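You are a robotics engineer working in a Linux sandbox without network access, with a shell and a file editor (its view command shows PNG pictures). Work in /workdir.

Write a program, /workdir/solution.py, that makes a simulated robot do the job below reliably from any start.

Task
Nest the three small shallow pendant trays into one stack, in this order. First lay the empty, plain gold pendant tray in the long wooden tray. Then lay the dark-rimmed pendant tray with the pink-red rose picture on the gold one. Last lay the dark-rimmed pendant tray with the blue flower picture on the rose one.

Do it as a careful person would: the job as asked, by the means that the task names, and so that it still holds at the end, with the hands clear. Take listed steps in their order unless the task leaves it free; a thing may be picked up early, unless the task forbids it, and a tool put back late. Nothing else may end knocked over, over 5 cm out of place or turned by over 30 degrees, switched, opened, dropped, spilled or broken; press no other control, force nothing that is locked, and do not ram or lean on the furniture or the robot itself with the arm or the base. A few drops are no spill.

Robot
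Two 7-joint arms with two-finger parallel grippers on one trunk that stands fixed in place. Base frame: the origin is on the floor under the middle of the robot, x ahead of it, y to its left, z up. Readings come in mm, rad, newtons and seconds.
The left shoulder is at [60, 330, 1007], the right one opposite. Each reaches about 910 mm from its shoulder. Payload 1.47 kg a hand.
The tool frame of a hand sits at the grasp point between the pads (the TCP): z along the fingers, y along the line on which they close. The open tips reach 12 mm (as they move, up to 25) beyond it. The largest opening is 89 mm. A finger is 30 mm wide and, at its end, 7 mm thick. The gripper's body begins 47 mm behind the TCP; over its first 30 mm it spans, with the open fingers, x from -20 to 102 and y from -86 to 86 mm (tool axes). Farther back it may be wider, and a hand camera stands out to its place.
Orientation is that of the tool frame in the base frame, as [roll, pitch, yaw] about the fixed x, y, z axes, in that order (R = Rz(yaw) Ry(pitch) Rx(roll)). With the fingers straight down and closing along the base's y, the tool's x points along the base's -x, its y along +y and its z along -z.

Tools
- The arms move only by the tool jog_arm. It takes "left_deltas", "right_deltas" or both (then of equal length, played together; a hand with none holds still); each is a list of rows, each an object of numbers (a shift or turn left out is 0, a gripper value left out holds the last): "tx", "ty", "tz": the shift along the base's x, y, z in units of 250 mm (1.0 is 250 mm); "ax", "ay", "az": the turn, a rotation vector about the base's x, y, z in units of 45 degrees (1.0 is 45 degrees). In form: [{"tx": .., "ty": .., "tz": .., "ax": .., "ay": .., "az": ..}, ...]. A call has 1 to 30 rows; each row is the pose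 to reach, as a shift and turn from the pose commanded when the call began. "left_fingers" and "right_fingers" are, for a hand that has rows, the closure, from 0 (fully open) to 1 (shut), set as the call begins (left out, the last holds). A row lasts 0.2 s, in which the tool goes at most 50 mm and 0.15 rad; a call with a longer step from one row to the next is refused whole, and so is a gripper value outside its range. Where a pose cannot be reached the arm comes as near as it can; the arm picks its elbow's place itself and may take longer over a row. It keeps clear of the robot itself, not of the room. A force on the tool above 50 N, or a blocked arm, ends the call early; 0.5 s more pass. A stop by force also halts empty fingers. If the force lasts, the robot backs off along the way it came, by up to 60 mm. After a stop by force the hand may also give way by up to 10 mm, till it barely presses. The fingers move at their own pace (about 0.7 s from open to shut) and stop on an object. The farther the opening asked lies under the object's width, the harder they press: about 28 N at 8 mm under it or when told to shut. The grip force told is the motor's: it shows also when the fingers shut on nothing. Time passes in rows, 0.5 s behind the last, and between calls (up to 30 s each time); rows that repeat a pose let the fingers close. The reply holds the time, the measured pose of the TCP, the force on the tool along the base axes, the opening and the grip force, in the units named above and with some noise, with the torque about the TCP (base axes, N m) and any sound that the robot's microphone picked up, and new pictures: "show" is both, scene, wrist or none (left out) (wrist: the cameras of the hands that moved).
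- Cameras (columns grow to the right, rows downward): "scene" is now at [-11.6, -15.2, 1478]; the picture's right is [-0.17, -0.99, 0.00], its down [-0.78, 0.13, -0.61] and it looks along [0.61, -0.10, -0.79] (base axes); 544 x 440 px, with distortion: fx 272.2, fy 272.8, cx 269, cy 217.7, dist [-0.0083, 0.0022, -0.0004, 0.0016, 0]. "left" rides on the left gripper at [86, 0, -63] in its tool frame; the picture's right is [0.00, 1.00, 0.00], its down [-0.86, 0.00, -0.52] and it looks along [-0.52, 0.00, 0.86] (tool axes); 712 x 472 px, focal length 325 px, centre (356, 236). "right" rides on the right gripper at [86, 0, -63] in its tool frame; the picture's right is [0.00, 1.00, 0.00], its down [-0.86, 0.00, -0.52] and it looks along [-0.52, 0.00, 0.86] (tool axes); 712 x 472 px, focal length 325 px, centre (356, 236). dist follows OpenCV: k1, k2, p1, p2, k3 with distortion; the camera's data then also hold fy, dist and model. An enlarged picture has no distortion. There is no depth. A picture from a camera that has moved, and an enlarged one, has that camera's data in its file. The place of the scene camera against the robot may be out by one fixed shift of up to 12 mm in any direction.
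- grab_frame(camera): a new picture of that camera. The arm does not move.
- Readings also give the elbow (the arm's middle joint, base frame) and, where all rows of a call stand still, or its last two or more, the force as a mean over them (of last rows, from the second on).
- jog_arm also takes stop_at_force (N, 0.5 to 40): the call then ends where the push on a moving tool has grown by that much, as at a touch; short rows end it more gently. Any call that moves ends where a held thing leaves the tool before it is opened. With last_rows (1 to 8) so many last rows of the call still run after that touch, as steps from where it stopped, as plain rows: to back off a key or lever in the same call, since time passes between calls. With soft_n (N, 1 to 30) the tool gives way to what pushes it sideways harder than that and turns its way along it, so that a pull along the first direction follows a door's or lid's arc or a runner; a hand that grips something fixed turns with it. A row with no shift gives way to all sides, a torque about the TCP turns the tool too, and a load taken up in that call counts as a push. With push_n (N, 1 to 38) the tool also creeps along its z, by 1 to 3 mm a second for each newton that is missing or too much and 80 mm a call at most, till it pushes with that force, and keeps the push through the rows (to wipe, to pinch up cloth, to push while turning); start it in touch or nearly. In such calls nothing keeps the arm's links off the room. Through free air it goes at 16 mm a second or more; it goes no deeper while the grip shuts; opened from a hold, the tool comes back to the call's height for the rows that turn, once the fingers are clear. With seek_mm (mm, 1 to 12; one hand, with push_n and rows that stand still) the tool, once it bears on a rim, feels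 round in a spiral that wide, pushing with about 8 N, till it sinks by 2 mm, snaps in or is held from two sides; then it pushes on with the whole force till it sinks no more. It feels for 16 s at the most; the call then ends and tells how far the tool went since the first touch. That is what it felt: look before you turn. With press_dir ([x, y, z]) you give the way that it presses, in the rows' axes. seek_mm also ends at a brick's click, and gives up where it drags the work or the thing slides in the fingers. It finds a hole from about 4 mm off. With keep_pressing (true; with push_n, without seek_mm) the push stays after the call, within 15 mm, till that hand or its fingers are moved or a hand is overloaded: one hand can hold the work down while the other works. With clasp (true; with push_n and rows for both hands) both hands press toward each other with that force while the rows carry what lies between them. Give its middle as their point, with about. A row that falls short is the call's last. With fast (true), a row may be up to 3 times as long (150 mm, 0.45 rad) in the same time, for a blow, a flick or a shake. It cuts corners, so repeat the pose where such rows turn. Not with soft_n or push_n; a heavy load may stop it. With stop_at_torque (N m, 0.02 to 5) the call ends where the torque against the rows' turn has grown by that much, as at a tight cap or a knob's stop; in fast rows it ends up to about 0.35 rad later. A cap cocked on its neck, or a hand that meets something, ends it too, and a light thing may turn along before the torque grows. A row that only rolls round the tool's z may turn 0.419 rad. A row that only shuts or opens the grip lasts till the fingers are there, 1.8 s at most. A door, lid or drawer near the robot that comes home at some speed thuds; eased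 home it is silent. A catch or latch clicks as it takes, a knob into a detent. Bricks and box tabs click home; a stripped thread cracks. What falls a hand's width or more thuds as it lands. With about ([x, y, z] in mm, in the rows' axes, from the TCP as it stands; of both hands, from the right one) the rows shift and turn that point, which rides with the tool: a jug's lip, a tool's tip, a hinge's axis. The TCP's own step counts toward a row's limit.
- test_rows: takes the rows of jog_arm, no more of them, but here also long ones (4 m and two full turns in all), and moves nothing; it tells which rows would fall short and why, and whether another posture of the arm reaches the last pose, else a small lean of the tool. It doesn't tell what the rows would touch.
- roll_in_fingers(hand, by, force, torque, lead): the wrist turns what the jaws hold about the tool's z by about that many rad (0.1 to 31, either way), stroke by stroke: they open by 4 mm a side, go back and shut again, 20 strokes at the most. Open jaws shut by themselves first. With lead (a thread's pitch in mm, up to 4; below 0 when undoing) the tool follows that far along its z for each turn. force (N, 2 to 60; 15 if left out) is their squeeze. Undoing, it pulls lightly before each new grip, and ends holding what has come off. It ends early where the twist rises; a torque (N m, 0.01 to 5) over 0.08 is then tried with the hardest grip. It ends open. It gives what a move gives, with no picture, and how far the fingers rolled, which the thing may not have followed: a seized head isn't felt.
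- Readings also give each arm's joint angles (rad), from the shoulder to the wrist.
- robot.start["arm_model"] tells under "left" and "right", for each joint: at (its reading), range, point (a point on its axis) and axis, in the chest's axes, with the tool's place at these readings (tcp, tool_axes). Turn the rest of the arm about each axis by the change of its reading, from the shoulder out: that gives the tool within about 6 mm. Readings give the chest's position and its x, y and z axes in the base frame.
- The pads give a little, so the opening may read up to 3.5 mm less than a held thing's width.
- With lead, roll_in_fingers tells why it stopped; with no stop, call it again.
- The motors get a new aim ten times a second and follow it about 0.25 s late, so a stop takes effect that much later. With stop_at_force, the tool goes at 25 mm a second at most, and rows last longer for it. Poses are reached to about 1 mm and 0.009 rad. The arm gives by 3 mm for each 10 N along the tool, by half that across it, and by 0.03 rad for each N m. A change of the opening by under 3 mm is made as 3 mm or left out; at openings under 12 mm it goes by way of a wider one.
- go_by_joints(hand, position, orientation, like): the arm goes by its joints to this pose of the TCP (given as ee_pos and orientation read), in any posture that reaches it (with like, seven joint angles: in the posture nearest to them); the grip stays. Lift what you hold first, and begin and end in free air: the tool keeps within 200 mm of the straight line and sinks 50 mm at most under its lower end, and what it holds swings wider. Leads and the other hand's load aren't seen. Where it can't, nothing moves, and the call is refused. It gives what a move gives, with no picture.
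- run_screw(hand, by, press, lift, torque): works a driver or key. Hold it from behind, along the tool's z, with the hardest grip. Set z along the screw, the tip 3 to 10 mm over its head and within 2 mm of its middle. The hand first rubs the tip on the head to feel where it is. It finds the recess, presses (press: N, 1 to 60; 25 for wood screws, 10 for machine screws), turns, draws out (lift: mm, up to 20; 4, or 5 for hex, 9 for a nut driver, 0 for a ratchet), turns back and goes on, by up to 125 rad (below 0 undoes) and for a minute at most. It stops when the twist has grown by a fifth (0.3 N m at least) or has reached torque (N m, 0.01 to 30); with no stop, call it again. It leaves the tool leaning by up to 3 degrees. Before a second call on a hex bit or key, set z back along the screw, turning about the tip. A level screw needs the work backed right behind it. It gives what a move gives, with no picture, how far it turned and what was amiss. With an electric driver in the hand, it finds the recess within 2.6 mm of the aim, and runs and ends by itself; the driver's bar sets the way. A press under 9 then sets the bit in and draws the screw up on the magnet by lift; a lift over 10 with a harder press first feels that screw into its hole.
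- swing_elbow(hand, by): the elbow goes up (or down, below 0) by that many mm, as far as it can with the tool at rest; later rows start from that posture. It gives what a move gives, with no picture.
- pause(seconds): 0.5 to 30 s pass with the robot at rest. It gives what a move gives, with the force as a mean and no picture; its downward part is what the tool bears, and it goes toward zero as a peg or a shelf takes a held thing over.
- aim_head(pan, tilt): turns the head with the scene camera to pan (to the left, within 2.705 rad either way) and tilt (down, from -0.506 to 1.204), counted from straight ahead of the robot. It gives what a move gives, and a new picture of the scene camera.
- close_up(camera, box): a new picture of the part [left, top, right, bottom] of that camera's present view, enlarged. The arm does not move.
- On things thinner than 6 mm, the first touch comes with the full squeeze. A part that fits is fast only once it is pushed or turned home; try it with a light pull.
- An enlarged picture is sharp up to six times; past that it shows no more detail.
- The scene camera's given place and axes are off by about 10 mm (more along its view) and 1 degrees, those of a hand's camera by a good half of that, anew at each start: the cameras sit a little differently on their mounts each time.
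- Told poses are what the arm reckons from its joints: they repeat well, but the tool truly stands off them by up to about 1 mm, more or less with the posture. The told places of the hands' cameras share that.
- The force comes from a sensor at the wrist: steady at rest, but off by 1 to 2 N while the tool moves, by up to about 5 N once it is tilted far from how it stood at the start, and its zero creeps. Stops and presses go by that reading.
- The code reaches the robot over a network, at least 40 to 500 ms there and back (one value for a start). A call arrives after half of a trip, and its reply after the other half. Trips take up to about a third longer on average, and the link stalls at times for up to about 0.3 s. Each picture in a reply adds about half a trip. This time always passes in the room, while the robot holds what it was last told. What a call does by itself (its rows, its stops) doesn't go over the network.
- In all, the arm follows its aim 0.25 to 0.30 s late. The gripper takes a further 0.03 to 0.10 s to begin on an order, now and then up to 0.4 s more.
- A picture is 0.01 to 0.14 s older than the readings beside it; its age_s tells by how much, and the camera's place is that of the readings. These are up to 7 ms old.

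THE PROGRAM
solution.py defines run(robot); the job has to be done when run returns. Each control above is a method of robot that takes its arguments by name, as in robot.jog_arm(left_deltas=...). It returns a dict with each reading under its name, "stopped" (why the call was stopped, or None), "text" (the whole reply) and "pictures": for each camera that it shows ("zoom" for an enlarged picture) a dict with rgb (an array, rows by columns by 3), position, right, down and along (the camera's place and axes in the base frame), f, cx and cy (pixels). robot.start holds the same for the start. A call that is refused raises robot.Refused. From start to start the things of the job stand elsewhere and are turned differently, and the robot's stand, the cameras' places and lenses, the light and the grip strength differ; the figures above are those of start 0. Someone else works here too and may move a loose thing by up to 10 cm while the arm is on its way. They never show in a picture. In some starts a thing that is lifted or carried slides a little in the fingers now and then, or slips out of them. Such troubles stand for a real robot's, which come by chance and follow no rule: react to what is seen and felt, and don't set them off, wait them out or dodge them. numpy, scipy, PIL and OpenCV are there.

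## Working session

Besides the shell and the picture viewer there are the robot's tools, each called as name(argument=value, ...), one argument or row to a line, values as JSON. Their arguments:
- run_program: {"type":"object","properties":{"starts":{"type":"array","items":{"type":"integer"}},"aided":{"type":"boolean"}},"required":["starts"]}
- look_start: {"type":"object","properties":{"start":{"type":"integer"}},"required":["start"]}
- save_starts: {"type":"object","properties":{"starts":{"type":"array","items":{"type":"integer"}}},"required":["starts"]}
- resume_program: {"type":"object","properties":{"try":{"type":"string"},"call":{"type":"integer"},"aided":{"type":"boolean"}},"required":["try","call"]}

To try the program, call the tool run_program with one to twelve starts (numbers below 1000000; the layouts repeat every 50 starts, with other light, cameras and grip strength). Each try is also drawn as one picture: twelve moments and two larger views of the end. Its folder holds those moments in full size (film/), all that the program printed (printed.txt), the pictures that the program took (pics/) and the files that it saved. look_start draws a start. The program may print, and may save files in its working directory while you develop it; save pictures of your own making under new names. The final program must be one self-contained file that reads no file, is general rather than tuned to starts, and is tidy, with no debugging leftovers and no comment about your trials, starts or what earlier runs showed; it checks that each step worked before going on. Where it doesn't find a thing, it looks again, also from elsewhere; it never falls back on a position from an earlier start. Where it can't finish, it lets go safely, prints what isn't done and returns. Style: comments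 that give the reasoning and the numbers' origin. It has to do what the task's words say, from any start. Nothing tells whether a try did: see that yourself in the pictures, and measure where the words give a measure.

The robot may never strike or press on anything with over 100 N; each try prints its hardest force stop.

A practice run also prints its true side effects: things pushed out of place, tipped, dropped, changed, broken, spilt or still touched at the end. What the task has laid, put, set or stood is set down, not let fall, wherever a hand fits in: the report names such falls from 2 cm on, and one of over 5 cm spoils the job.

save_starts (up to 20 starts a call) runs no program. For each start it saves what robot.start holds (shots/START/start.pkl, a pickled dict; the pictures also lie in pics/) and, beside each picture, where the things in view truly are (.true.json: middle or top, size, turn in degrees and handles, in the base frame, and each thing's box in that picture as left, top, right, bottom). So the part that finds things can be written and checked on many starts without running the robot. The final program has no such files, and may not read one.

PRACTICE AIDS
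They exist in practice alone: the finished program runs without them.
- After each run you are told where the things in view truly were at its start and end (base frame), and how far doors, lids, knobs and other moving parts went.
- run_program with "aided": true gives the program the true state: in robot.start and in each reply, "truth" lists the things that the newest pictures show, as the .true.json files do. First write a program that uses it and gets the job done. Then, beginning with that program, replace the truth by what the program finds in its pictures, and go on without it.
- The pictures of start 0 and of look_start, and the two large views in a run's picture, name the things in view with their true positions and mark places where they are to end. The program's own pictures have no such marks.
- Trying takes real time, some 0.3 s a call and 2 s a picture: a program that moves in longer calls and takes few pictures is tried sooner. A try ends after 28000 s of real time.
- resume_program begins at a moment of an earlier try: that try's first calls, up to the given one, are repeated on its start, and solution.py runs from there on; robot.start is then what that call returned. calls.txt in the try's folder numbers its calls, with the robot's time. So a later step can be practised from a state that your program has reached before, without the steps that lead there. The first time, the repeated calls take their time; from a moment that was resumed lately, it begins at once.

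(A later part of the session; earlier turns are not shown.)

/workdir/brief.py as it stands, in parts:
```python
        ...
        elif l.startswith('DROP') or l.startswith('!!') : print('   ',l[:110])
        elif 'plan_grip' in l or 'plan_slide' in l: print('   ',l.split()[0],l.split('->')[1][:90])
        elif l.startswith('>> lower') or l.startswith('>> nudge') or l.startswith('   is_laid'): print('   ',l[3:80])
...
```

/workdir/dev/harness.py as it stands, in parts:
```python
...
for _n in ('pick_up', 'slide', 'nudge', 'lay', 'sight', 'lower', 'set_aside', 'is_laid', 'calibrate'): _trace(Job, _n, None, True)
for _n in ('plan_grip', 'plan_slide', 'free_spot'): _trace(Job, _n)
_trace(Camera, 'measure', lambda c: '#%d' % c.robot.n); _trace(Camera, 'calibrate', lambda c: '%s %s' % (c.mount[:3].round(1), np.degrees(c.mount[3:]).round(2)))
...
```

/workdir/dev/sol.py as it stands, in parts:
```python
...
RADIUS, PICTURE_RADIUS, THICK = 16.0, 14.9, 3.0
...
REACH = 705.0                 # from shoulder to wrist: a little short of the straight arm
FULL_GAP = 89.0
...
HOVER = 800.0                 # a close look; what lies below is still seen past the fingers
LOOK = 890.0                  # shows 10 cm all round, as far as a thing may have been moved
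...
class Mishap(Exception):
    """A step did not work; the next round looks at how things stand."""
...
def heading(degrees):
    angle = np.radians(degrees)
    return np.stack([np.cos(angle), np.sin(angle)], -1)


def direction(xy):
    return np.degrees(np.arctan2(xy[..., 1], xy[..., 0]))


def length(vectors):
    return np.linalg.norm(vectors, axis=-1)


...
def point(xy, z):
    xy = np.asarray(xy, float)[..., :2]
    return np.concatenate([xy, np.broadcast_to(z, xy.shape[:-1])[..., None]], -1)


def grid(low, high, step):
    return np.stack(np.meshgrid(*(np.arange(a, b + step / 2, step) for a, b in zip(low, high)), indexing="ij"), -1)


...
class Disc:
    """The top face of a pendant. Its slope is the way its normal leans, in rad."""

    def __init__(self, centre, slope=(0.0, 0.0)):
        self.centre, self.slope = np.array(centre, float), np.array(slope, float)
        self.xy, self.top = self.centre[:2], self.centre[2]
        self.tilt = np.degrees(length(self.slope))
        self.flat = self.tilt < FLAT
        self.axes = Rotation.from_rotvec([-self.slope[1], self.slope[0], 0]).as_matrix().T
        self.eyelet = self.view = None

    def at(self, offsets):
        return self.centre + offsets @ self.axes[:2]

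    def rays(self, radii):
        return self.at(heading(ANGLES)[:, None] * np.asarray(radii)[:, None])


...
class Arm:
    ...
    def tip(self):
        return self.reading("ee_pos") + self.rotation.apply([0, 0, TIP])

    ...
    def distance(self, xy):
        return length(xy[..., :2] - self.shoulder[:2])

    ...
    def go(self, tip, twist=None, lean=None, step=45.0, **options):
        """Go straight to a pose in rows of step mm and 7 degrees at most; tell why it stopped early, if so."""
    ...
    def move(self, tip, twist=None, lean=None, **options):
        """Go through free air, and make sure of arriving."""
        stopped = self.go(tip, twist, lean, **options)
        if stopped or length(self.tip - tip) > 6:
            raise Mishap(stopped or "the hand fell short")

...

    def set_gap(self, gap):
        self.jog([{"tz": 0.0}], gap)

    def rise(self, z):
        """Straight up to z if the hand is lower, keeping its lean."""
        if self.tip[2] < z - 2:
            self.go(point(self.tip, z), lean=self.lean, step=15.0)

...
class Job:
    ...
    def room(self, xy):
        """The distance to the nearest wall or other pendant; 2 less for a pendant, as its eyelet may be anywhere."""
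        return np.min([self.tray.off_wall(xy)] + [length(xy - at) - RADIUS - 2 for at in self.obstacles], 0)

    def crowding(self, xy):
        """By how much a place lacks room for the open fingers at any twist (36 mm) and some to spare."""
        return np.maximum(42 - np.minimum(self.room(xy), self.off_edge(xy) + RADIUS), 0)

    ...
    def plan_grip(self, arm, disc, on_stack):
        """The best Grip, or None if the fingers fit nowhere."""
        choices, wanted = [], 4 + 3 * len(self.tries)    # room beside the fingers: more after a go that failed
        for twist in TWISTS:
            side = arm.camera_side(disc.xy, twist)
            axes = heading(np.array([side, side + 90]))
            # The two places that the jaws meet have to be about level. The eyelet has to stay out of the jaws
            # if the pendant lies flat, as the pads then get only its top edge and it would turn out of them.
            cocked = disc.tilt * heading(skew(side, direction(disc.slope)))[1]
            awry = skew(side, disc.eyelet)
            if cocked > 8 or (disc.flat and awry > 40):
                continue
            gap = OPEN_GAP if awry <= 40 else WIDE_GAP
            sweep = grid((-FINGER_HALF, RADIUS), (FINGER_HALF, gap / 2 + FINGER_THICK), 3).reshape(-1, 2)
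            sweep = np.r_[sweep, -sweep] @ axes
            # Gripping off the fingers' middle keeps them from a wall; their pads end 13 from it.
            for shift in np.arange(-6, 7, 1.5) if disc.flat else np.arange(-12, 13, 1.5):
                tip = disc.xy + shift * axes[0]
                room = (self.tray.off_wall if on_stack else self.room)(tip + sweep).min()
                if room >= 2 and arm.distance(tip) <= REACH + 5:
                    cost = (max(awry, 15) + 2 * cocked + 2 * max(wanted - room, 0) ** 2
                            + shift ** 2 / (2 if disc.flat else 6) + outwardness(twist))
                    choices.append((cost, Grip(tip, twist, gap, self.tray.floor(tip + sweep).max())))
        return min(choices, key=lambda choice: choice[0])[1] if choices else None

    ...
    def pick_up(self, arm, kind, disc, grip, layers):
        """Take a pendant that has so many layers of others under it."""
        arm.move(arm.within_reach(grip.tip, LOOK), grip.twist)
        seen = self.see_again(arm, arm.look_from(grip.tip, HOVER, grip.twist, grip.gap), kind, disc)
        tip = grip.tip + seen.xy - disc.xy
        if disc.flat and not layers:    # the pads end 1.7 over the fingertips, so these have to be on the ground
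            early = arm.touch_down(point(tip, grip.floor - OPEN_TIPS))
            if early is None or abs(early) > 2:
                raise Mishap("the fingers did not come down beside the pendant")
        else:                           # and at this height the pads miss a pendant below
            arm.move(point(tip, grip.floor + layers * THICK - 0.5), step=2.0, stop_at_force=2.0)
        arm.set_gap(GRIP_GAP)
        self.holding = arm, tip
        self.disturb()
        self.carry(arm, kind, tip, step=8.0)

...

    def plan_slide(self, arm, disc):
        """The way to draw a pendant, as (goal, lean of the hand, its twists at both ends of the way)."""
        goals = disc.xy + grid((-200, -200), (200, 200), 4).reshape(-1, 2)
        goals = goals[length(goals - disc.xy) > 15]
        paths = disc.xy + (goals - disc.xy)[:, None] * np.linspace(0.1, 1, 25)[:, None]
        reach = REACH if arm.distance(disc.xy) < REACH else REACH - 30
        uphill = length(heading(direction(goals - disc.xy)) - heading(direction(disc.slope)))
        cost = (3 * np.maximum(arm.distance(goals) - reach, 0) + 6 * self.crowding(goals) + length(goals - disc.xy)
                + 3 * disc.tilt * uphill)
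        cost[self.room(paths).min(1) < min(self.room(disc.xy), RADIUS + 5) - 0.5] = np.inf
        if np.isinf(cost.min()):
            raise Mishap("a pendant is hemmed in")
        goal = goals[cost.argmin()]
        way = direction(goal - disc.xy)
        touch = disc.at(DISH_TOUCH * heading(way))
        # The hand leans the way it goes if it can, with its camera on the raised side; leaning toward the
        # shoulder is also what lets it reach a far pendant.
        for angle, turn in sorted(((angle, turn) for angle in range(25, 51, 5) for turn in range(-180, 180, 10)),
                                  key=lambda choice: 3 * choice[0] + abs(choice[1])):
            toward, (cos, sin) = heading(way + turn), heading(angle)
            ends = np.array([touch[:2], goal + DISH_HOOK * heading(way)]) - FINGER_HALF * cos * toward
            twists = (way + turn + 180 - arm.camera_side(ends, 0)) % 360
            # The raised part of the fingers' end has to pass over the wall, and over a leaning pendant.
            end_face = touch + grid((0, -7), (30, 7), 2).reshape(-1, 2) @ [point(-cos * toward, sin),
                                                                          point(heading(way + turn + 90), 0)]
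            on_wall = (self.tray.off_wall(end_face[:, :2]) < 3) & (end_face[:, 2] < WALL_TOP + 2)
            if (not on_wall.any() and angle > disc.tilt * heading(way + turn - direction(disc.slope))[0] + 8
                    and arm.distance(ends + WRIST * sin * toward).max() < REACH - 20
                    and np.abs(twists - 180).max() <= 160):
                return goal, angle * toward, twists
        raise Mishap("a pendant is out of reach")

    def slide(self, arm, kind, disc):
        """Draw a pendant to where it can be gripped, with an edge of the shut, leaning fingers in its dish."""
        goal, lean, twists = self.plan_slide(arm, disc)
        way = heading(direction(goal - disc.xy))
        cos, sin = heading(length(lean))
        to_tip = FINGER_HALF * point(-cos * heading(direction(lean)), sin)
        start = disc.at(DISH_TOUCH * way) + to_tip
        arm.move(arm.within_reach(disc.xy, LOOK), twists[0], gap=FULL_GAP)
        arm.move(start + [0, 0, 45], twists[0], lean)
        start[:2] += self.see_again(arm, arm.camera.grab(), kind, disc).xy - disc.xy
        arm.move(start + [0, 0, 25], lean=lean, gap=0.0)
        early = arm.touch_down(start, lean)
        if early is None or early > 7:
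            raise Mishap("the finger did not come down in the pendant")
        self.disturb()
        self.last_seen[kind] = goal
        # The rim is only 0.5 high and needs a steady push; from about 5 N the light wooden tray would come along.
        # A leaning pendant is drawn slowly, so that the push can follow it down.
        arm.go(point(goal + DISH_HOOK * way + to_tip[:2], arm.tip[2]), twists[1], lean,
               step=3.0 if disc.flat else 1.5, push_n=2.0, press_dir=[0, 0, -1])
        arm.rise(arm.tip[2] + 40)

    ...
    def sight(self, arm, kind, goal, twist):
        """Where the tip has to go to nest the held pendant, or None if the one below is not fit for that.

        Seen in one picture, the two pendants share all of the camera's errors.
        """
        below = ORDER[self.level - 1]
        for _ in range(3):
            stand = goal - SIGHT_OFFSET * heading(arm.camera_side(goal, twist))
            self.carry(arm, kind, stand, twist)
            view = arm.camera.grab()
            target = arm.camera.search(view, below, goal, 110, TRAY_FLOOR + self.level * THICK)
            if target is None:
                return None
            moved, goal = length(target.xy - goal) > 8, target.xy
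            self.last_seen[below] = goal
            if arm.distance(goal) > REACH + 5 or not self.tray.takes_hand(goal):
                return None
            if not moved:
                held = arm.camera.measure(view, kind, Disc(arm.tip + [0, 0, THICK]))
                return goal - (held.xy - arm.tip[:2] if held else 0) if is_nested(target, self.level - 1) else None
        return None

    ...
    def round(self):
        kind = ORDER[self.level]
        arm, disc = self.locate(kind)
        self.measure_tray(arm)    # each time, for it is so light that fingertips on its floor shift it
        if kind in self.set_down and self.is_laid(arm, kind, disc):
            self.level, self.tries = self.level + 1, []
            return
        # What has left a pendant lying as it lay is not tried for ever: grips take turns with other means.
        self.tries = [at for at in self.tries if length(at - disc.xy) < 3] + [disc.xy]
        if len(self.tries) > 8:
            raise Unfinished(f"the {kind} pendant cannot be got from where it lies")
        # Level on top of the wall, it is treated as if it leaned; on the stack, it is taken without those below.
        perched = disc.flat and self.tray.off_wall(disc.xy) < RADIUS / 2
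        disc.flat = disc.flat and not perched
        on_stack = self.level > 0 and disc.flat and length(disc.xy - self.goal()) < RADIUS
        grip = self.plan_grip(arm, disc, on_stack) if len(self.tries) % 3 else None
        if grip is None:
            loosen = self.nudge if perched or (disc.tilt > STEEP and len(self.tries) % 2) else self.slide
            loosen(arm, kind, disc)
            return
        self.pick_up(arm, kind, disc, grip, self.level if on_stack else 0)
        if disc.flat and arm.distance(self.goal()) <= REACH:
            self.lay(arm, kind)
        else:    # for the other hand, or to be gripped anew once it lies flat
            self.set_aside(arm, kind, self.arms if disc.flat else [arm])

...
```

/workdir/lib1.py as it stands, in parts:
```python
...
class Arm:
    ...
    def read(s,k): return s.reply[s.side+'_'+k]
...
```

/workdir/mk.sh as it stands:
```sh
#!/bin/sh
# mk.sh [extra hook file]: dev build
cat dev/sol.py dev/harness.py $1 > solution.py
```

```bash
cd /workdir && for f in runs/01*/debug.txt; do grep -A9 "plan_grip.*True) -> (" $f | grep -v "measure\|>> pick" | awk -v f=$f '{print substr(f,6,12), substr($0,1,130)}' | grep -v "gap 88"; done | head -60; python brief.py 015_start16 | sed -n '/is_laid/,$p' | cut -c1-150 | head -70
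```

```text
011_start18/      plan_grip (left, Disc([589.8 -29.3 769.6] tilt 0.5 eye 312.0), True) -> ([589.8 -29.3], 335.0, 45.0, 764.0) 
011_start18/       #175 l t226 3 [589.7 -29.1 800. ] F [-0.2, 0.0, 0.2] gap 45.2 q [0.8, 0.8, -0.3, 1.4, 0.2, 1.0, 2.6] 
011_start18/       #178 l t231 17 [589.4 -30.3 765.8] F [0.1, -0.1, 0.0] gap 45.2 q [0.8, 0.8, -0.3, 1.4, 0.3, 1.0, 2.6] 
011_start18/       #179 l t232 1 [589.8 -30.6 767.5] F [0.4, -0.1, 3.2] gap 31.6 q [0.8, 0.8, -0.3, 1.4, 0.3, 1.0, 2.6] 
011_start18/       #180 l t233 2 [588.4 -29.1 781.4] F [0.1, 0.0, 0.2] gap 31.6 q [0.8, 0.8, -0.3, 1.4, 0.3, 1.0, 2.6] 
011_start18/ >> lay (left, rose)
011_start8/d      plan_grip (right, Disc([587.  -34.1 770.1] tilt 0.4 eye 352.0), True) -> ([587.  -34.1], 335.0, 45.0, 764.0) 
011_start8/d       #331 r t433 2 [587.  -34.  800.5] F [0.0, 0.5, 0.5] gap 44.8 q [-0.2, 0.9, 1.0, 1.6, -0.8, 1.1, -2.2] 
011_start8/d       #334 r t438 18 [586.3 -33.8 766.4] F [0.2, 0.3, 0.2] gap 44.8 q [-0.2, 0.9, 1.0, 1.6, -0.8, 1.1, -2.2] 
011_start8/d       #335 r t439 1 [586.9 -33.8 767.1] F [0.6, 0.0, 1.6] gap 31.7 q [-0.2, 0.9, 1.0, 1.6, -0.8, 1.1, -2.2] 
011_start8/d       #336 r t440 2 [586.  -33.2 782.5] F [0.0, 0.1, -0.2] gap 31.7 q [-0.2, 0.9, 1.0, 1.6, -0.8, 1.1, -2.2] 
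011_start8/d >> lay (right, rose)
011_start8/d >> sight (right, rose, [589.7 -27. ], 335.0)
014_start17/      plan_grip (right, Disc([641.7  17.8 771.9] tilt 0.4 eye 256.0), True) -> ([641.7  17.8], 60.0, 45.0, 764.0) 
014_start17/       #351 r t498 19 [608.4  48.5 925.1] F [0.2, -0.2, -0.6] gap 89.0 q [0.3, 0.8, 0.6, 1.0, -0.4, 1.4, 0.1] 
014_start17/       #352 r t502 19 [641.7  17.  889.6] F [0.2, -0.4, -0.5] gap 89.0 q [0.4, 0.8, 0.2, 1.0, -0.2, 1.3, 2.2] 
014_start17/       #353 r t504 2 [641.3  17.6 799.7] F [0.6, -0.1, -0.5] gap 45.1 q [0.4, 0.9, 0.2, 1.1, -0.2, 1.1, 2.2] 
014_start17/       #356 r t508 16 [641.8  17.5 769.2] F [0.0, -0.1, -0.3] gap 45.1 q [0.4, 0.9, 0.2, 1.2, -0.2, 1.1, 2.2] 
014_start17/       #357 r t509 1 [641.7  18.  770.6] F [0.6, 0.0, 0.7] gap 22.7 q [0.4, 0.9, 0.2, 1.2, -0.2, 1.1, 2.2] 
014_start17/       #358 r t510 2 [640.5  17.6 781.9] F [0.2, -0.3, -0.5] gap 22.4 q [0.4, 0.9, 0.2, 1.2, -0.2, 1.1, 2.2] 
014_start17/ !! pick_up Mishap('the blue flower pendant is not in the fingers')
014_start58/      plan_grip (left, Disc([601.4 -31.5 770.9] tilt 0.6 eye 208.0), True) -> ([601.4 -31.5], 75.0, 45.0, 764.0) 
014_start58/       #230 l t299 3 [600.7 -31.4 799.4] F [0.0, 0.3, -0.8] gap 45.3 q [0.4, 0.8, 0.3, 1.3, -0.3, 1.1, -1.7] 
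014_start58/       #233 l t304 17 [602.7 -31.9 767. ] F [-0.3, 0.3, -0.3] gap 45.3 q [0.4, 0.9, 0.3, 1.3, -0.3, 1.0, -1.7] 
014_start58/       #234 l t305 1 [602.5 -32.1 767. ] F [-0.4, 0.1, -0.4] gap 31.2 q [0.4, 0.8, 0.3, 1.3, -0.3, 1.0, -1.7] 
014_start58/       #235 l t306 3 [601.7 -32.2 783.1] F [-0.3, 0.4, -0.9] gap 31.2 q [0.4, 0.8, 0.3, 1.3, -0.3, 1.0, -1.7] 
014_start58/       #236 l t308 7 [561.4  32.6 783.5] F [0.1, -0.3, -0.8] gap 31.2 q [0.3, 0.6, 0.2, 1.7, -0.2, 0.8, -1.1] 
014_start58/ DROP rose [561.7  31.7] outside -2.6 to goal 76.7
015_start16/      plan_grip (right, Disc([642.5  21.4 772.2] tilt 0.5 eye 228.0), True) -> ([642.5  21.4], 30.0, 45.0, 764.0) 
015_start16/       #383 r t532 3 [642.2  23.2 799.9] F [0.2, -0.6, -0.2] gap 44.9 q [0.5, 0.9, 0.1, 1.1, -0.1, 1.1, 2.7] 
015_start16/       #386 r t537 16 [642.2  20.2 768.9] F [-0.1, -0.5, -0.1] gap 44.9 q [0.5, 0.9, 0.1, 1.1, -0.1, 1.1, 2.7] 
015_start16/       #387 r t538 1 [642.2  21.2 769.7] F [0.0, -0.2, 1.2] gap 31.6 q [0.5, 0.9, 0.1, 1.1, -0.1, 1.1, 2.7] 
015_start16/       #388 r t539 2 [642.8  21.4 782.4] F [0.3, -0.3, -0.1] gap 31.6 q [0.5, 0.9, 0.1, 1.1, -0.1, 1.1, 2.7] 
015_start16/       #389 r t540 2 [621.   10.6 783. ] F [-0.1, -0.6, 0.1] gap 31.6 q [0.5, 0.8, 0.1, 1.3, -0.1, 1.0, 2.8] 
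015_start16/ DROP blue flower [621.1  11. ] outside -24.7 to goal 28.2
015_start58/      plan_grip (right, Disc([585.4 -31.8 769.3] tilt 0.3 eye 200.0), True) -> ([585.4 -31.8], 340.0, 45.0, 764.0) 
015_start58/       #297 r t413 3 [585.9 -32.  799.6] F [0.2, 0.3, -0.3] gap 44.7 q [-0.3, 1.0, 1.1, 1.6, -0.9, 1.2, -2.3] 
015_start58/       #300 r t418 17 [585.  -31.8 765.4] F [0.1, 0.1, 0.1] gap 44.7 q [-0.3, 1.0, 1.1, 1.6, -1.0, 1.1, -2.3] 
015_start58/       #301 r t419 1 [585.2 -31.4 765.9] F [0.3, 0.3, 0.2] gap 31.2 q [-0.3, 1.0, 1.1, 1.6, -1.0, 1.2, -2.3] 
015_start58/       #302 r t420 3 [585.1 -32.1 782.7] F [0.0, 0.3, -0.3] gap 31.2 q [-0.3, 1.0, 1.1, 1.6, -0.9, 1.2, -2.3] 
015_start58/ >> lay (right, rose)
015_start58/ >> sight (right, rose, [596. -28.], 335.0)
    is_laid  -> True
#145 (left, Disc([672.8 387.2 762.8] tilt 0.2 eye 80.0)) | tray [680, -16] 131 rose [671.  387.1] z763 t0 e76
#148 Tray([681. -17.] 130.2) | tray [680, -16] 131
    plan_grip  ([672.8 387.2], 85.0, 45.0, 760.0)
     td  0.5
    DROP rose [635.3 -29.3] outside -12.2 to goal 62.5
#161 (left, Disc([638.3 -27.7 773.7] tilt 20.7 eye 8.0)) | tray [680, -16] 131 rose [636.2 -28.1] z781 t21 e16
#164 Tray([682. -17.] 130.8) | tray [680, -16] 131
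    plan_grip  ([645.9 -20.5], 75.0, 45.0, 764.0)
    lower (left, rose, [710. 100.], 760.0)
     td  2.1
#178 (left, Disc([705.5 91. 762.5] tilt 0.5 eye 20.0)) | tray [680, -16] 131 rose [704.3  90.5] z763 t0 e22
#181 Tray([682. -16.] 130.8) | tray [680, -16] 131
    plan_grip  ([705.5  91. ], 40.0, 45.0, 760.0)
     td  0.5
    DROP rose [676.2  71. ] outside -2.6 to goal 51.4
#194 (left, Disc([675.2 71.1 776.8] tilt 0.5 eye 4.0)) | tray [680, -16] 131 rose [673.   70.9] z777 t0 e1
#197 Tray([681. -16.] 130.5) | tray [680, -16] 131
    plan_grip  ([672.5  79.7], 310.0, 57.0, 764.0)
    lower (left, rose, [710. 100.], 760.0)
     td  0.1
#212 (left, Disc([712.  91.1 762.6] tilt 0.3 eye 356.0)) | tray [680, -16] 131 rose [710.   91.3] z763 t0 e356
#215 Tray([681. -16.] 130.8) | tray [680, -16] 131
    plan_grip  ([712.   91.1], 30.0, 45.0, 760.0)
     td  0.5
    DROP rose [668.7  61.6] outside -13.6 to goal 39.5
#229 (left, Disc([666.4 58.6 772.7] tilt 21.6 eye 216.0)) | tray [680, -16] 131 rose [665.1  59.2] z783 t21 e11
#232 Tray([681. -16.] 130.5) | tray [680, -16] 131
    plan_grip  None
    nudge (left, rose, Disc([666.4  58.6 772.7] tilt 21.6 eye 216.0))
#240 (left, Disc([662.  55.4 766.6] tilt 0.4 eye 260.0)) | tray [680, -16] 131 rose [660.   56.2] z767 t0 e357
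#243 Tray([681. -16.] 130.8) | tray [680, -16] 131
    plan_grip  None
    plan_slide  ([630.   75.4], [-21.2  13.2], [172.6 172.1])
     td  0.3
#254 (left, Disc([629.1 75.2 766.7] tilt 0.3 eye 356.0)) | tray [680, -16] 131 rose [628.   75.2] z767 t0 e357
#257 Tray([682. -18.] 130.8) | tray [680, -16] 131
    plan_grip  None
    plan_slide  ([613.1  63.2], [-20. -15.], [240.5 242.4])
     td  0.1
#268 (left, Disc([610.6 61.8 766.6] tilt 0.1 eye 0.0)) | tray [680, -16] 131 rose [609.   62.2] z767 t0 e357
#271 Tray([681. -17.] 130.8) | tray [680, -16] 131
    plan_grip  ([613.  60.], 170.0, 45.0, 764.0)
     td  0.3
    !! pick_up Mishap('the rose pendant is not in the fingers')
#282 (left, Disc([608.4 57.4 766.7] tilt 0.4 eye 356.0)) | tray [682, -14] 130 rose [607.   58.1] z767 t0 e358
#285 Tray([684. -15.] 129.5) | tray [682, -14] 130
    plan_grip  ([610.9  55.9], 175.0, 45.0, 764.0)
     td  0.5
    lower (left, rose, [644.7  27.4], 767.0, 165.0)
     td  0.3
#304 (left, Disc([642.5 29.7 769.7] tilt 0.3 eye 348.0)) | tray [681, -17] 131 rose [641.1  29.8] z770 t0 e349
#307 Tray([684. -19.] 130.8) | tray [681, -17] 131
    is_laid  -> True
#315 (right, Disc([ 793.9 -183.3 762.4] tilt 0.3 eye 224.0)) | tray [681, -17] 131 blue [ 791.9 -184.3] z763 t0 e223
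#318 Tray([683. -17.] 130.5) | tray [681, -17] 131
    plan_grip  None
    plan_slide  ([ 721.9 -199.3], [-24.4  -5.4], [181.2 181.4])
     td  0.3
#329 (right, Disc([ 725.4 -199.4 762.7] tilt 0.5 eye 228.0)) | tray [681, -17] 131 blue [ 723.9 -199.2] z763 t0 e224
#332 Tray([684. -17.] 130.5) | tray [681, -17] 131
    plan_grip  ([ 725.4 -199.4], 50.0, 45.0, 760.0)
     td  0.6
    DROP blue flower [637.2 -31.1] outside -10.2 to goal 60.7
#345 (right, Disc([638.9 -31.5 773.9] tilt 27.0 eye 212.0)) | tray [681, -17] 131 blue [637.4 -32.8] z786 t27 e213
#348 Tray([683. -16.] 130.5) | tray [681, -17] 131
    plan_grip  ([647.8 -23.4], 195.0, 45.0, 764.0)
    lower (right, blue flower, [685. -30.], 764.0)
     td  0.1
#362 (right, Disc([676.8 -38.6 766.6] tilt 0.3 eye 212.0)) | tray [683, -19] 131 blue [674.5 -39. ] z767 t0 e210
```

```bash
cd /workdir && grep "TRUE\|>> lay\|>> sight\|DROP\|>> pick_up\|overhang" runs/015_start16/debug.txt | grep -v measure_tray | sed -e 's/.*TRUE/TRUE/' | tail -32 | cut -c1-190
```

```text
TRUE empt [639.6  31.7] z767 t0 e291; tray [680.0, -16.0, 764.0] 131.0; rose [660.   56.2] z767 t0 e357; blue [ 791.9 -184.3] z763 t0 e223
TRUE empt [638.6  31.7] z767 t0 e291; tray [680.0, -16.0, 764.0] 131.0; rose [628.   75.2] z767 t0 e357; blue [ 791.9 -184.3] z763 t0 e223
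TRUE empt [638.6  31.7] z767 t0 e291; tray [680.0, -16.0, 764.0] 131.0; rose [609.   62.2] z767 t0 e357; blue [ 791.9 -184.3] z763 t0 e223
>> pick_up (left, rose, Disc([610.6  61.8 766.6] tilt 0.1 eye 0.0), ([613.  60.], 170.0, 45.0, 764.0), 0)
TRUE empt [642.6  34.8] z767 t0 e290; tray [682.0, -14.0, 764.0] 130.0; rose [607.   58.1] z767 t0 e358; blue [ 791.9 -184.3] z763 t0 e223
>> pick_up (left, rose, Disc([608.4  57.4 766.7] tilt 0.4 eye 356.0), ([610.9  55.9], 175.0, 45.0, 764.0), 0)
>> lay (left, rose)
>> sight (left, rose, [641.6  32.9], 165.0)
TRUE empt [640.6  29.7] z767 t0 e291; tray [681.0, -17.0, 764.0] 131.0; rose [641.1  29.8] z770 t0 e349; blue [ 791.9 -184.3] z763 t0 e223
     overhang (Disc([642.5  29.3 770.7] tilt 0.3 eye 348.0), 1) -> 0.0 
     overhang (Disc([642.5  29.7 769.7] tilt 0.3 eye 348.0), 1) -> 0.0 
TRUE empt [640.6  29.7] z767 t0 e291; tray [681.0, -17.0, 764.0] 131.0; rose [641.1  29.8] z770 t0 e349; blue [ 791.9 -184.3] z763 t0 e223
TRUE empt [640.6  29.7] z767 t0 e291; tray [681.0, -17.0, 764.0] 131.0; rose [641.1  29.8] z770 t0 e349; blue [ 723.9 -199.2] z763 t0 e224
>> pick_up (right, blue flower, Disc([ 725.4 -199.4  762.7] tilt 0.5 eye 228.0), ([ 725.4 -199.4], 50.0, 45.0, 760.0), 0)
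DROP blue flower [637.2 -31.1] outside -10.2 to goal 60.7
TRUE empt [640.6  29.7] z767 t0 e291; tray [681.0, -17.0, 764.0] 131.0; rose [641.1  29.8] z770 t0 e349; blue [637.4 -32.8] z786 t27 e213
>> pick_up (right, blue flower, Disc([638.9 -31.5 773.9] tilt 27.0 eye 212.0), ([647.8 -23.4], 195.0, 45.0, 764.0), 0)
TRUE empt [641.6  28.7] z767 t0 e291; tray [683.0, -19.0, 764.0] 131.0; rose [642.1  28.8] z770 t0 e349; blue [674.5 -39. ] z767 t0 e210
>> pick_up (right, blue flower, Disc([676.8 -38.6 766.6] tilt 0.3 eye 212.0), ([676.8 -38.6], 20.0, 45.0, 764.0), 0)
TRUE empt [642.6  28.7] z767 t0 e291; tray [685.0, -20.0, 764.0] 131.0; rose [642.1  28.8] z770 t0 e349; blue [640.7  19.9] z773 t0 e227
>> pick_up (right, blue flower, Disc([642.5  21.4 772.2] tilt 0.5 eye 228.0), ([642.5  21.4], 30.0, 45.0, 764.0), 2)
DROP blue flower [621.1  11. ] outside -24.7 to goal 28.2
TRUE empt [642.6  28.7] z767 t0 e291; tray [685.0, -20.0, 764.0] 131.0; rose [645.1  27.8] z770 t0 e349; blue [619.    8.7] z777 t5 e222
>> pick_up (right, blue flower, Disc([621.1  10.4 773.5] tilt 5.2 eye 220.0), ([621.1  10.4], 190.0, 45.0, 764.0), 0)
TRUE empt [641.5  28.7] z767 t0 e292; tray [683.0, -18.0, 764.0] 131.0; rose [644.1  28.7] z770 t0 e350; blue [683.3 -30.7] z767 t0 e215
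>> pick_up (right, blue flower, Disc([685.3 -30.9 766.8] tilt 0.3 eye 216.0), ([685.3 -30.9], 25.0, 45.0, 764.0), 0)
>> lay (right, blue flower)
>> sight (right, blue flower, [642.5  29.3], 90.0)
     overhang (Disc([640.5  33.3 770.5] tilt 0.5 eye 348.0), 1) -> 2.7 
TRUE empt [636.5  33.7] z767 t0 e292; tray [679.0, -14.0, 764.0] 131.0; rose [639.1  32.7] z770 t0 e350; blue [639.8  33.8] z773 t0 e288
     overhang (Disc([640.6  34.1 773.1] tilt 0.1 eye 288.0), 2) -> 0.0 
     overhang (Disc([640.6  34.1 772.5] tilt 0.4 eye 288.0), 2) -> 2.1 
```

View /workdir/runs/015_start19/film.png

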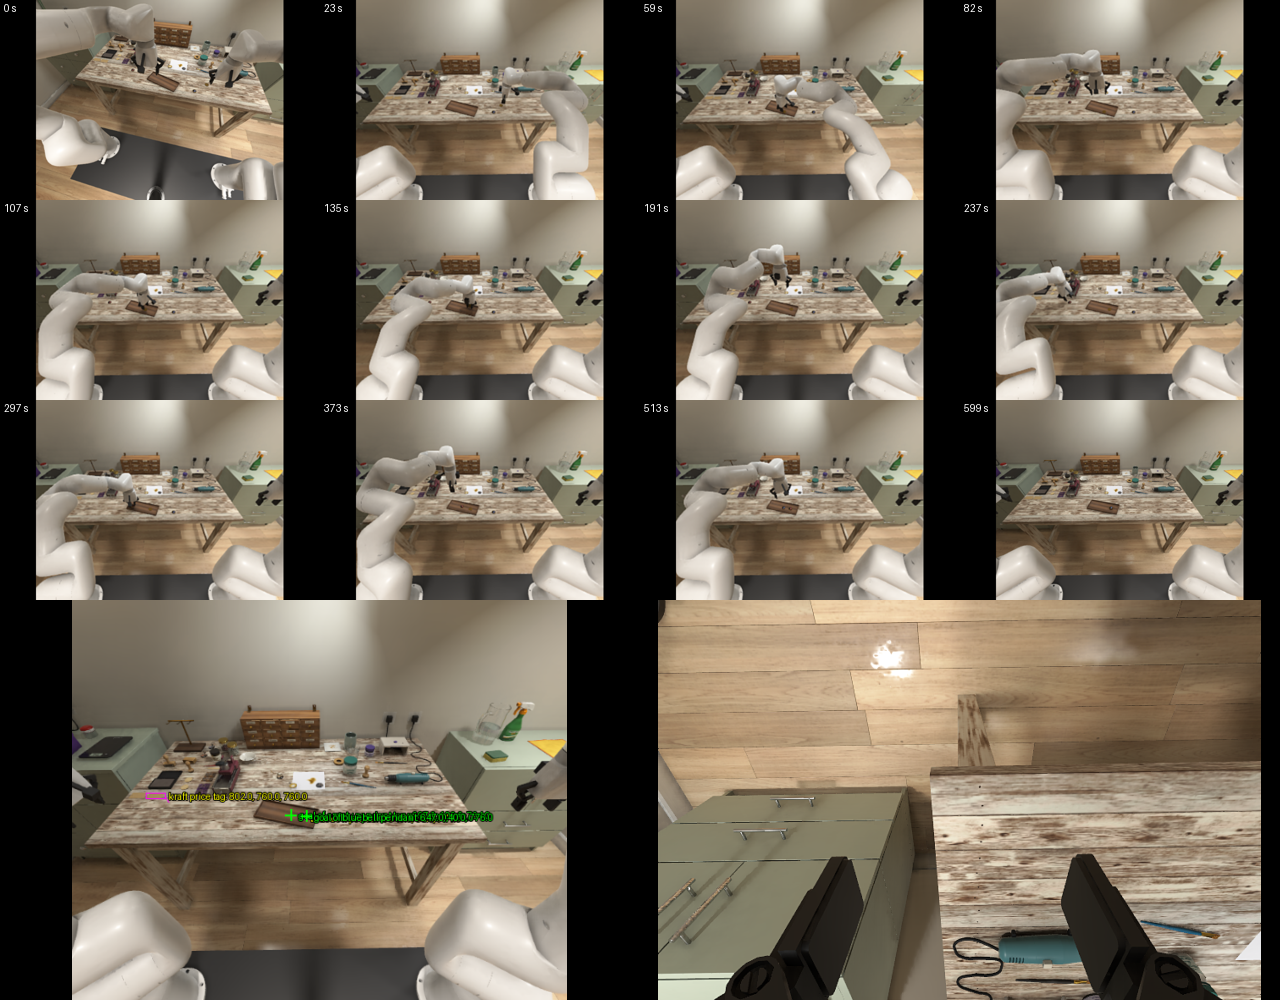

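```bash
cd /workdir && python - <<'E'
s=open('dev/sol.py').read()
def rep(a,b,n=1):
    global s
    assert s.count(a)==n,(s.count(a),a)
    s=s.replace(a,b)
rep('''    """The top face of a pendant. Its slope is the way its normal leans, in rad."""

    def __init__(self, centre, slope=(0.0, 0.0)):''','''    """The top face of a pendant. Its slope is the way its normal leans, in rad; its eyelet is a direction."""

    def __init__(self, centre, slope=(0.0, 0.0), eyelet=None):''')
rep('''        self.eyelet = self.view = None
''','''        self.eyelet, self.view = eyelet, None
''')
rep('''    def set_gap(self, gap):''','''    def settle(self, tip):
        """Make up the last of the height: a pose is reached to about 1 mm, but told to 0.1."""
        for _ in range(4):
            if abs(self.tip[2] - tip[2]) > 0.3:
                self.go(tip)

    def set_gap(self, gap):''')
rep('''            arm.move(point(tip, grip.floor + layers * THICK - 0.5), step=2.0, stop_at_force=2.0)
''','''            low = point(tip, grip.floor + layers * THICK - 0.3)
            arm.move(low, step=2.0, stop_at_force=2.0)
            arm.settle(low)
''')
rep('''        choices, wanted = [], 4 + 3 * len(self.tries)    # room beside the fingers: more after a go that failed
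''','''        # The least room beside the fingers: what the tray's outline may be out by, and more at a second go.
        choices, least = [], 5 if len(self.tries) % 3 == 2 else 2
''')
rep('''                if room >= 2 and arm.distance''','''                if room >= least and arm.distance''')
rep('''2 * max(wanted - room, 0) ** 2''','''2 * max(least + 5 - room, 0) ** 2''')
a=s.index('    def plan_slide(self, arm, disc):'); b=s.index('        way = direction(goal - disc.xy)\n        touch')
s=s[:a]+'''    def slide_goal(self, arm, disc):
        """Where to draw a pendant: within reach, into the clear, down its slope, not far and past all else."""
        goals = disc.xy + grid((-200, -200), (200, 200), 4).reshape(-1, 2)
        goals = goals[length(goals - disc.xy) > 15]
        paths = disc.xy + (goals - disc.xy)[:, None] * np.linspace(0.1, 1, 25)[:, None]
        reach = REACH if arm.distance(disc.xy) < REACH else REACH - 30
        uphill = length(heading(direction(goals - disc.xy)) - heading(direction(disc.slope)))
        squeeze = np.maximum(min(self.room(disc.xy), RADIUS + 5) - 0.5 - self.room(paths).min(1), 0)
        cost = (3 * np.maximum(arm.distance(goals) - reach, 0) + 6 * self.crowding(goals) + length(goals - disc.xy)
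                + 3 * disc.tilt * uphill + 200 * squeeze)
        return goals[cost.argmin()]

    def plan_slide(self, arm, disc, goal):
        """The hand's lean, and its twists at both ends of the way."""
'''+s[b:]
rep('''                return goal, angle * toward, twists''','''                return angle * toward, twists''')
rep('''        goal, lean, twists = self.plan_slide(arm, disc)
''','''        goal = self.slide_goal(arm, disc)
        lean, twists = self.plan_slide(arm, disc, goal)
''')
rep('''        grip = self.plan_grip(arm, disc, on_stack) if len(self.tries) % 3 else None
''','''        grip = self.plan_grip(arm, disc, on_stack) if len(self.tries) % 3 else None
        if grip is None and disc.flat:
            drawn = Disc(point(self.slide_goal(arm, disc), disc.top), eyelet=disc.eyelet)
            if self.plan_grip(arm, drawn, False) is None:    # cornered: take it, even with the eyelet in the jaws
                disc.flat = False
                grip = self.plan_grip(arm, disc, on_stack)
''')
rep('''            if target is None:
                return None
''','''            if target is None and length(self.holding[1] - goal) < RADIUS:
                raise Mishap(f"the {below} pendant may have come along from the stack")
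            if target is None:
                return None
''')
open('dev/sol.py','w').write(s)
h=open('dev/harness.py').read()
h=h.replace("'plan_slide', 'free_spot'","'plan_slide', 'slide_goal', 'free_spot'")
open('dev/harness.py','w').write(h)
b=open('brief.py').read().replace("'plan_slide' in l","'slide_goal' in l")
open('brief.py','w').write(b)
E
cat > dev/hook_resume.py <<'E'

# ---- dev hook: resume at a level
_do = Job.do
def _do_resume(self):
    for arm in self.arms: arm.rise(HOVER); arm.go(point(arm.tip, LOOK), gap=FULL_GAP) if arm.tip[2] < LOOK else None
    self.level = RES_LEVEL
    for k in ORDER[:RES_LEVEL]: self.last_seen[k] = np.array(RES_AT, float)
    _do(self)
Job.do = _do_resume
RES_LEVEL, RES_AT = 2, (658.5, 73)
E
./mk.sh dev/hook_resume.py; grep -n "TRUE" runs/015_start12/debug.txt | tail -1 | cut -c1-300;  grep -n "#41[0-6]" runs/015_start12/debug.txt | cut -c1-140; sed -n 410,418p runs/015_start12/calls.txt | cut -c1-150
```

```text
1033:   measure_tray  -> None Tray([651. 137.] 95.8) TRUE empt [658.   72.1] z767 t0 e76; tray [651.0, 135.0, 764.0] -85.0; rose [657.9  73.5] z770 t0 e118; blue [640.   27.1] z767 t0 e358
546:      #410 l t606 10 [691.6  34.7 772.6] F [-0.3, 0.2, 1.1] gap 0.0 q [0.7, 0.8, -0.2, 1.6, -0.3, 0.5, 1.0] stopped in row 7 (left hand)
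548:      #411 l t608 7 [669.9  28.8 772.6] F [-0.4, 0.2, 1.0] gap 0.0 q [0.7, 0.7, -0.2, 1.7, -0.3, 0.5, 1.1] 
549:      #412 l t609 3 [670.5  29.4 811.8] F [-0.4, 0.1, 0.1] gap 0.0 q [0.7, 0.6, -0.2, 1.7, -0.3, 0.6, 1.1] 
551:      #413 l t611 4 [669.1  29.3 890.8] F [-0.8, 0.3, 0.6] gap 88.8 q [0.5, 0.8, 0.0, 1.0, -0.0, 1.3, 0.7] 
552:     measure (view, blue flower, Disc([666.7  30.2 764. ] tilt 0.0 eye None)) -> Disc([667.2  28.7 766.5] tilt 0.6 eye 0.0) #415
555:      #416 l t613 4 [696.4 155.4 959. ] F [-0.4, -0.2, 0.0] gap 88.8 q [0.3, 0.7, -0.1, 0.9, 0.0, 1.5, 0.7] 
410 605.9 s jog_arm
411 608.0 s jog_arm
412 609.3 s jog_arm
413 611.1 s jog_arm
414 611.3 s grab_frame
415 611.6 s close_up
416 613.4 s jog_arm
417 613.6 s grab_frame
418 618.6 s jog_arm
```

resume_program(
  try="015_start12",
  call=413,
  aided=true,
)

```text
start 12: the program ran to its end; ended at 766 s after 106 calls; force stops 1, the hardest at 67 N; side effects: none; picture: runs/016_start12/film.png
truly, at the start (base frame, mm): empty pendant tray middle [528.0, -93.0, 761.0], turned -124.0 degrees; work tray top [638.0, 153.0, 764.0], turned -86.0 degrees; rose pendant middle [558.0, 414.0, 761.0], turned 47.0 degrees; bluebell pendant middle [522.0, -433.0, 761.0], turned -143.0 degrees; wooden work tray middle [638.0, 153.0, 767.0], turned -86.0 degrees; punch lever middle [873.0, 335.0, 870.0], turned to -18.0 degrees (shut -18.0, open 8.0); punch drawer middle [832.0, 335.0, 770.0], slid to 0.0 (shut 0.0, open 135.0); ochre-inked charm middle [811.0, -3.0, 764.0], turned -52.0 degrees; punch ram middle [880.0, 335.0, 834.0], slid to -17.6 (shut -18.0, open 8.0); purple patterned card middle [795.0, 445.0, 760.0], turned -87.0 degrees; circle punch middle [860.0, 335.0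, 810.0], turned -90.0 degrees; finished flower charm middle [893.0, 71.0, 764.0], turned -62.0 degrees; twine loop middle [914.0, 98.0, 761.0]
truly, at the end (base frame, mm): empty pendant tray middle [660.0, 76.0, 765.0], turned -14.0 degrees; work tray top [652.0, 134.0, 764.0], turned -84.0 degrees; rose pendant middle [657.0, 76.0, 768.0], turned 28.0 degrees; bluebell pendant middle [661.0, 76.0, 771.0], turned -19.0 degrees; kraft price tag middle [752.0, 660.0, 760.0], turned -90.0 degrees; kraft price tag middle [755.0, 745.0, 760.0], turned -90.0 degrees; heat tool switch middle [830.0, -605.0, 814.0], slid to 0.0 (shut 0.0, open 10.0)
truly, parts that move: punch lever turns from -18 (shut) to 8 (open) degrees: -18 at the start, -18 to -18 on the way, -18 at the end; punch drawer slides from 0 (shut) to 135 (open) mm: 0 at the start, 0 to 0 on the way, 0 at the end; punch ram slides from -18 (shut) to 8 (open) mm: -17.6 at the start, -17.6 to -17.6 on the way, -17.6 at the end; heat tool switch slides from 0 (shut) to 10 (open) mm: 0 at the start, 0 to 0 on the way, 0 at the end
Looking again: the blue flower pendant is not in the fingers
Looking again: the blue flower pendant is not in the fingers
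The three pendant trays are nested in the wooden tray.
```

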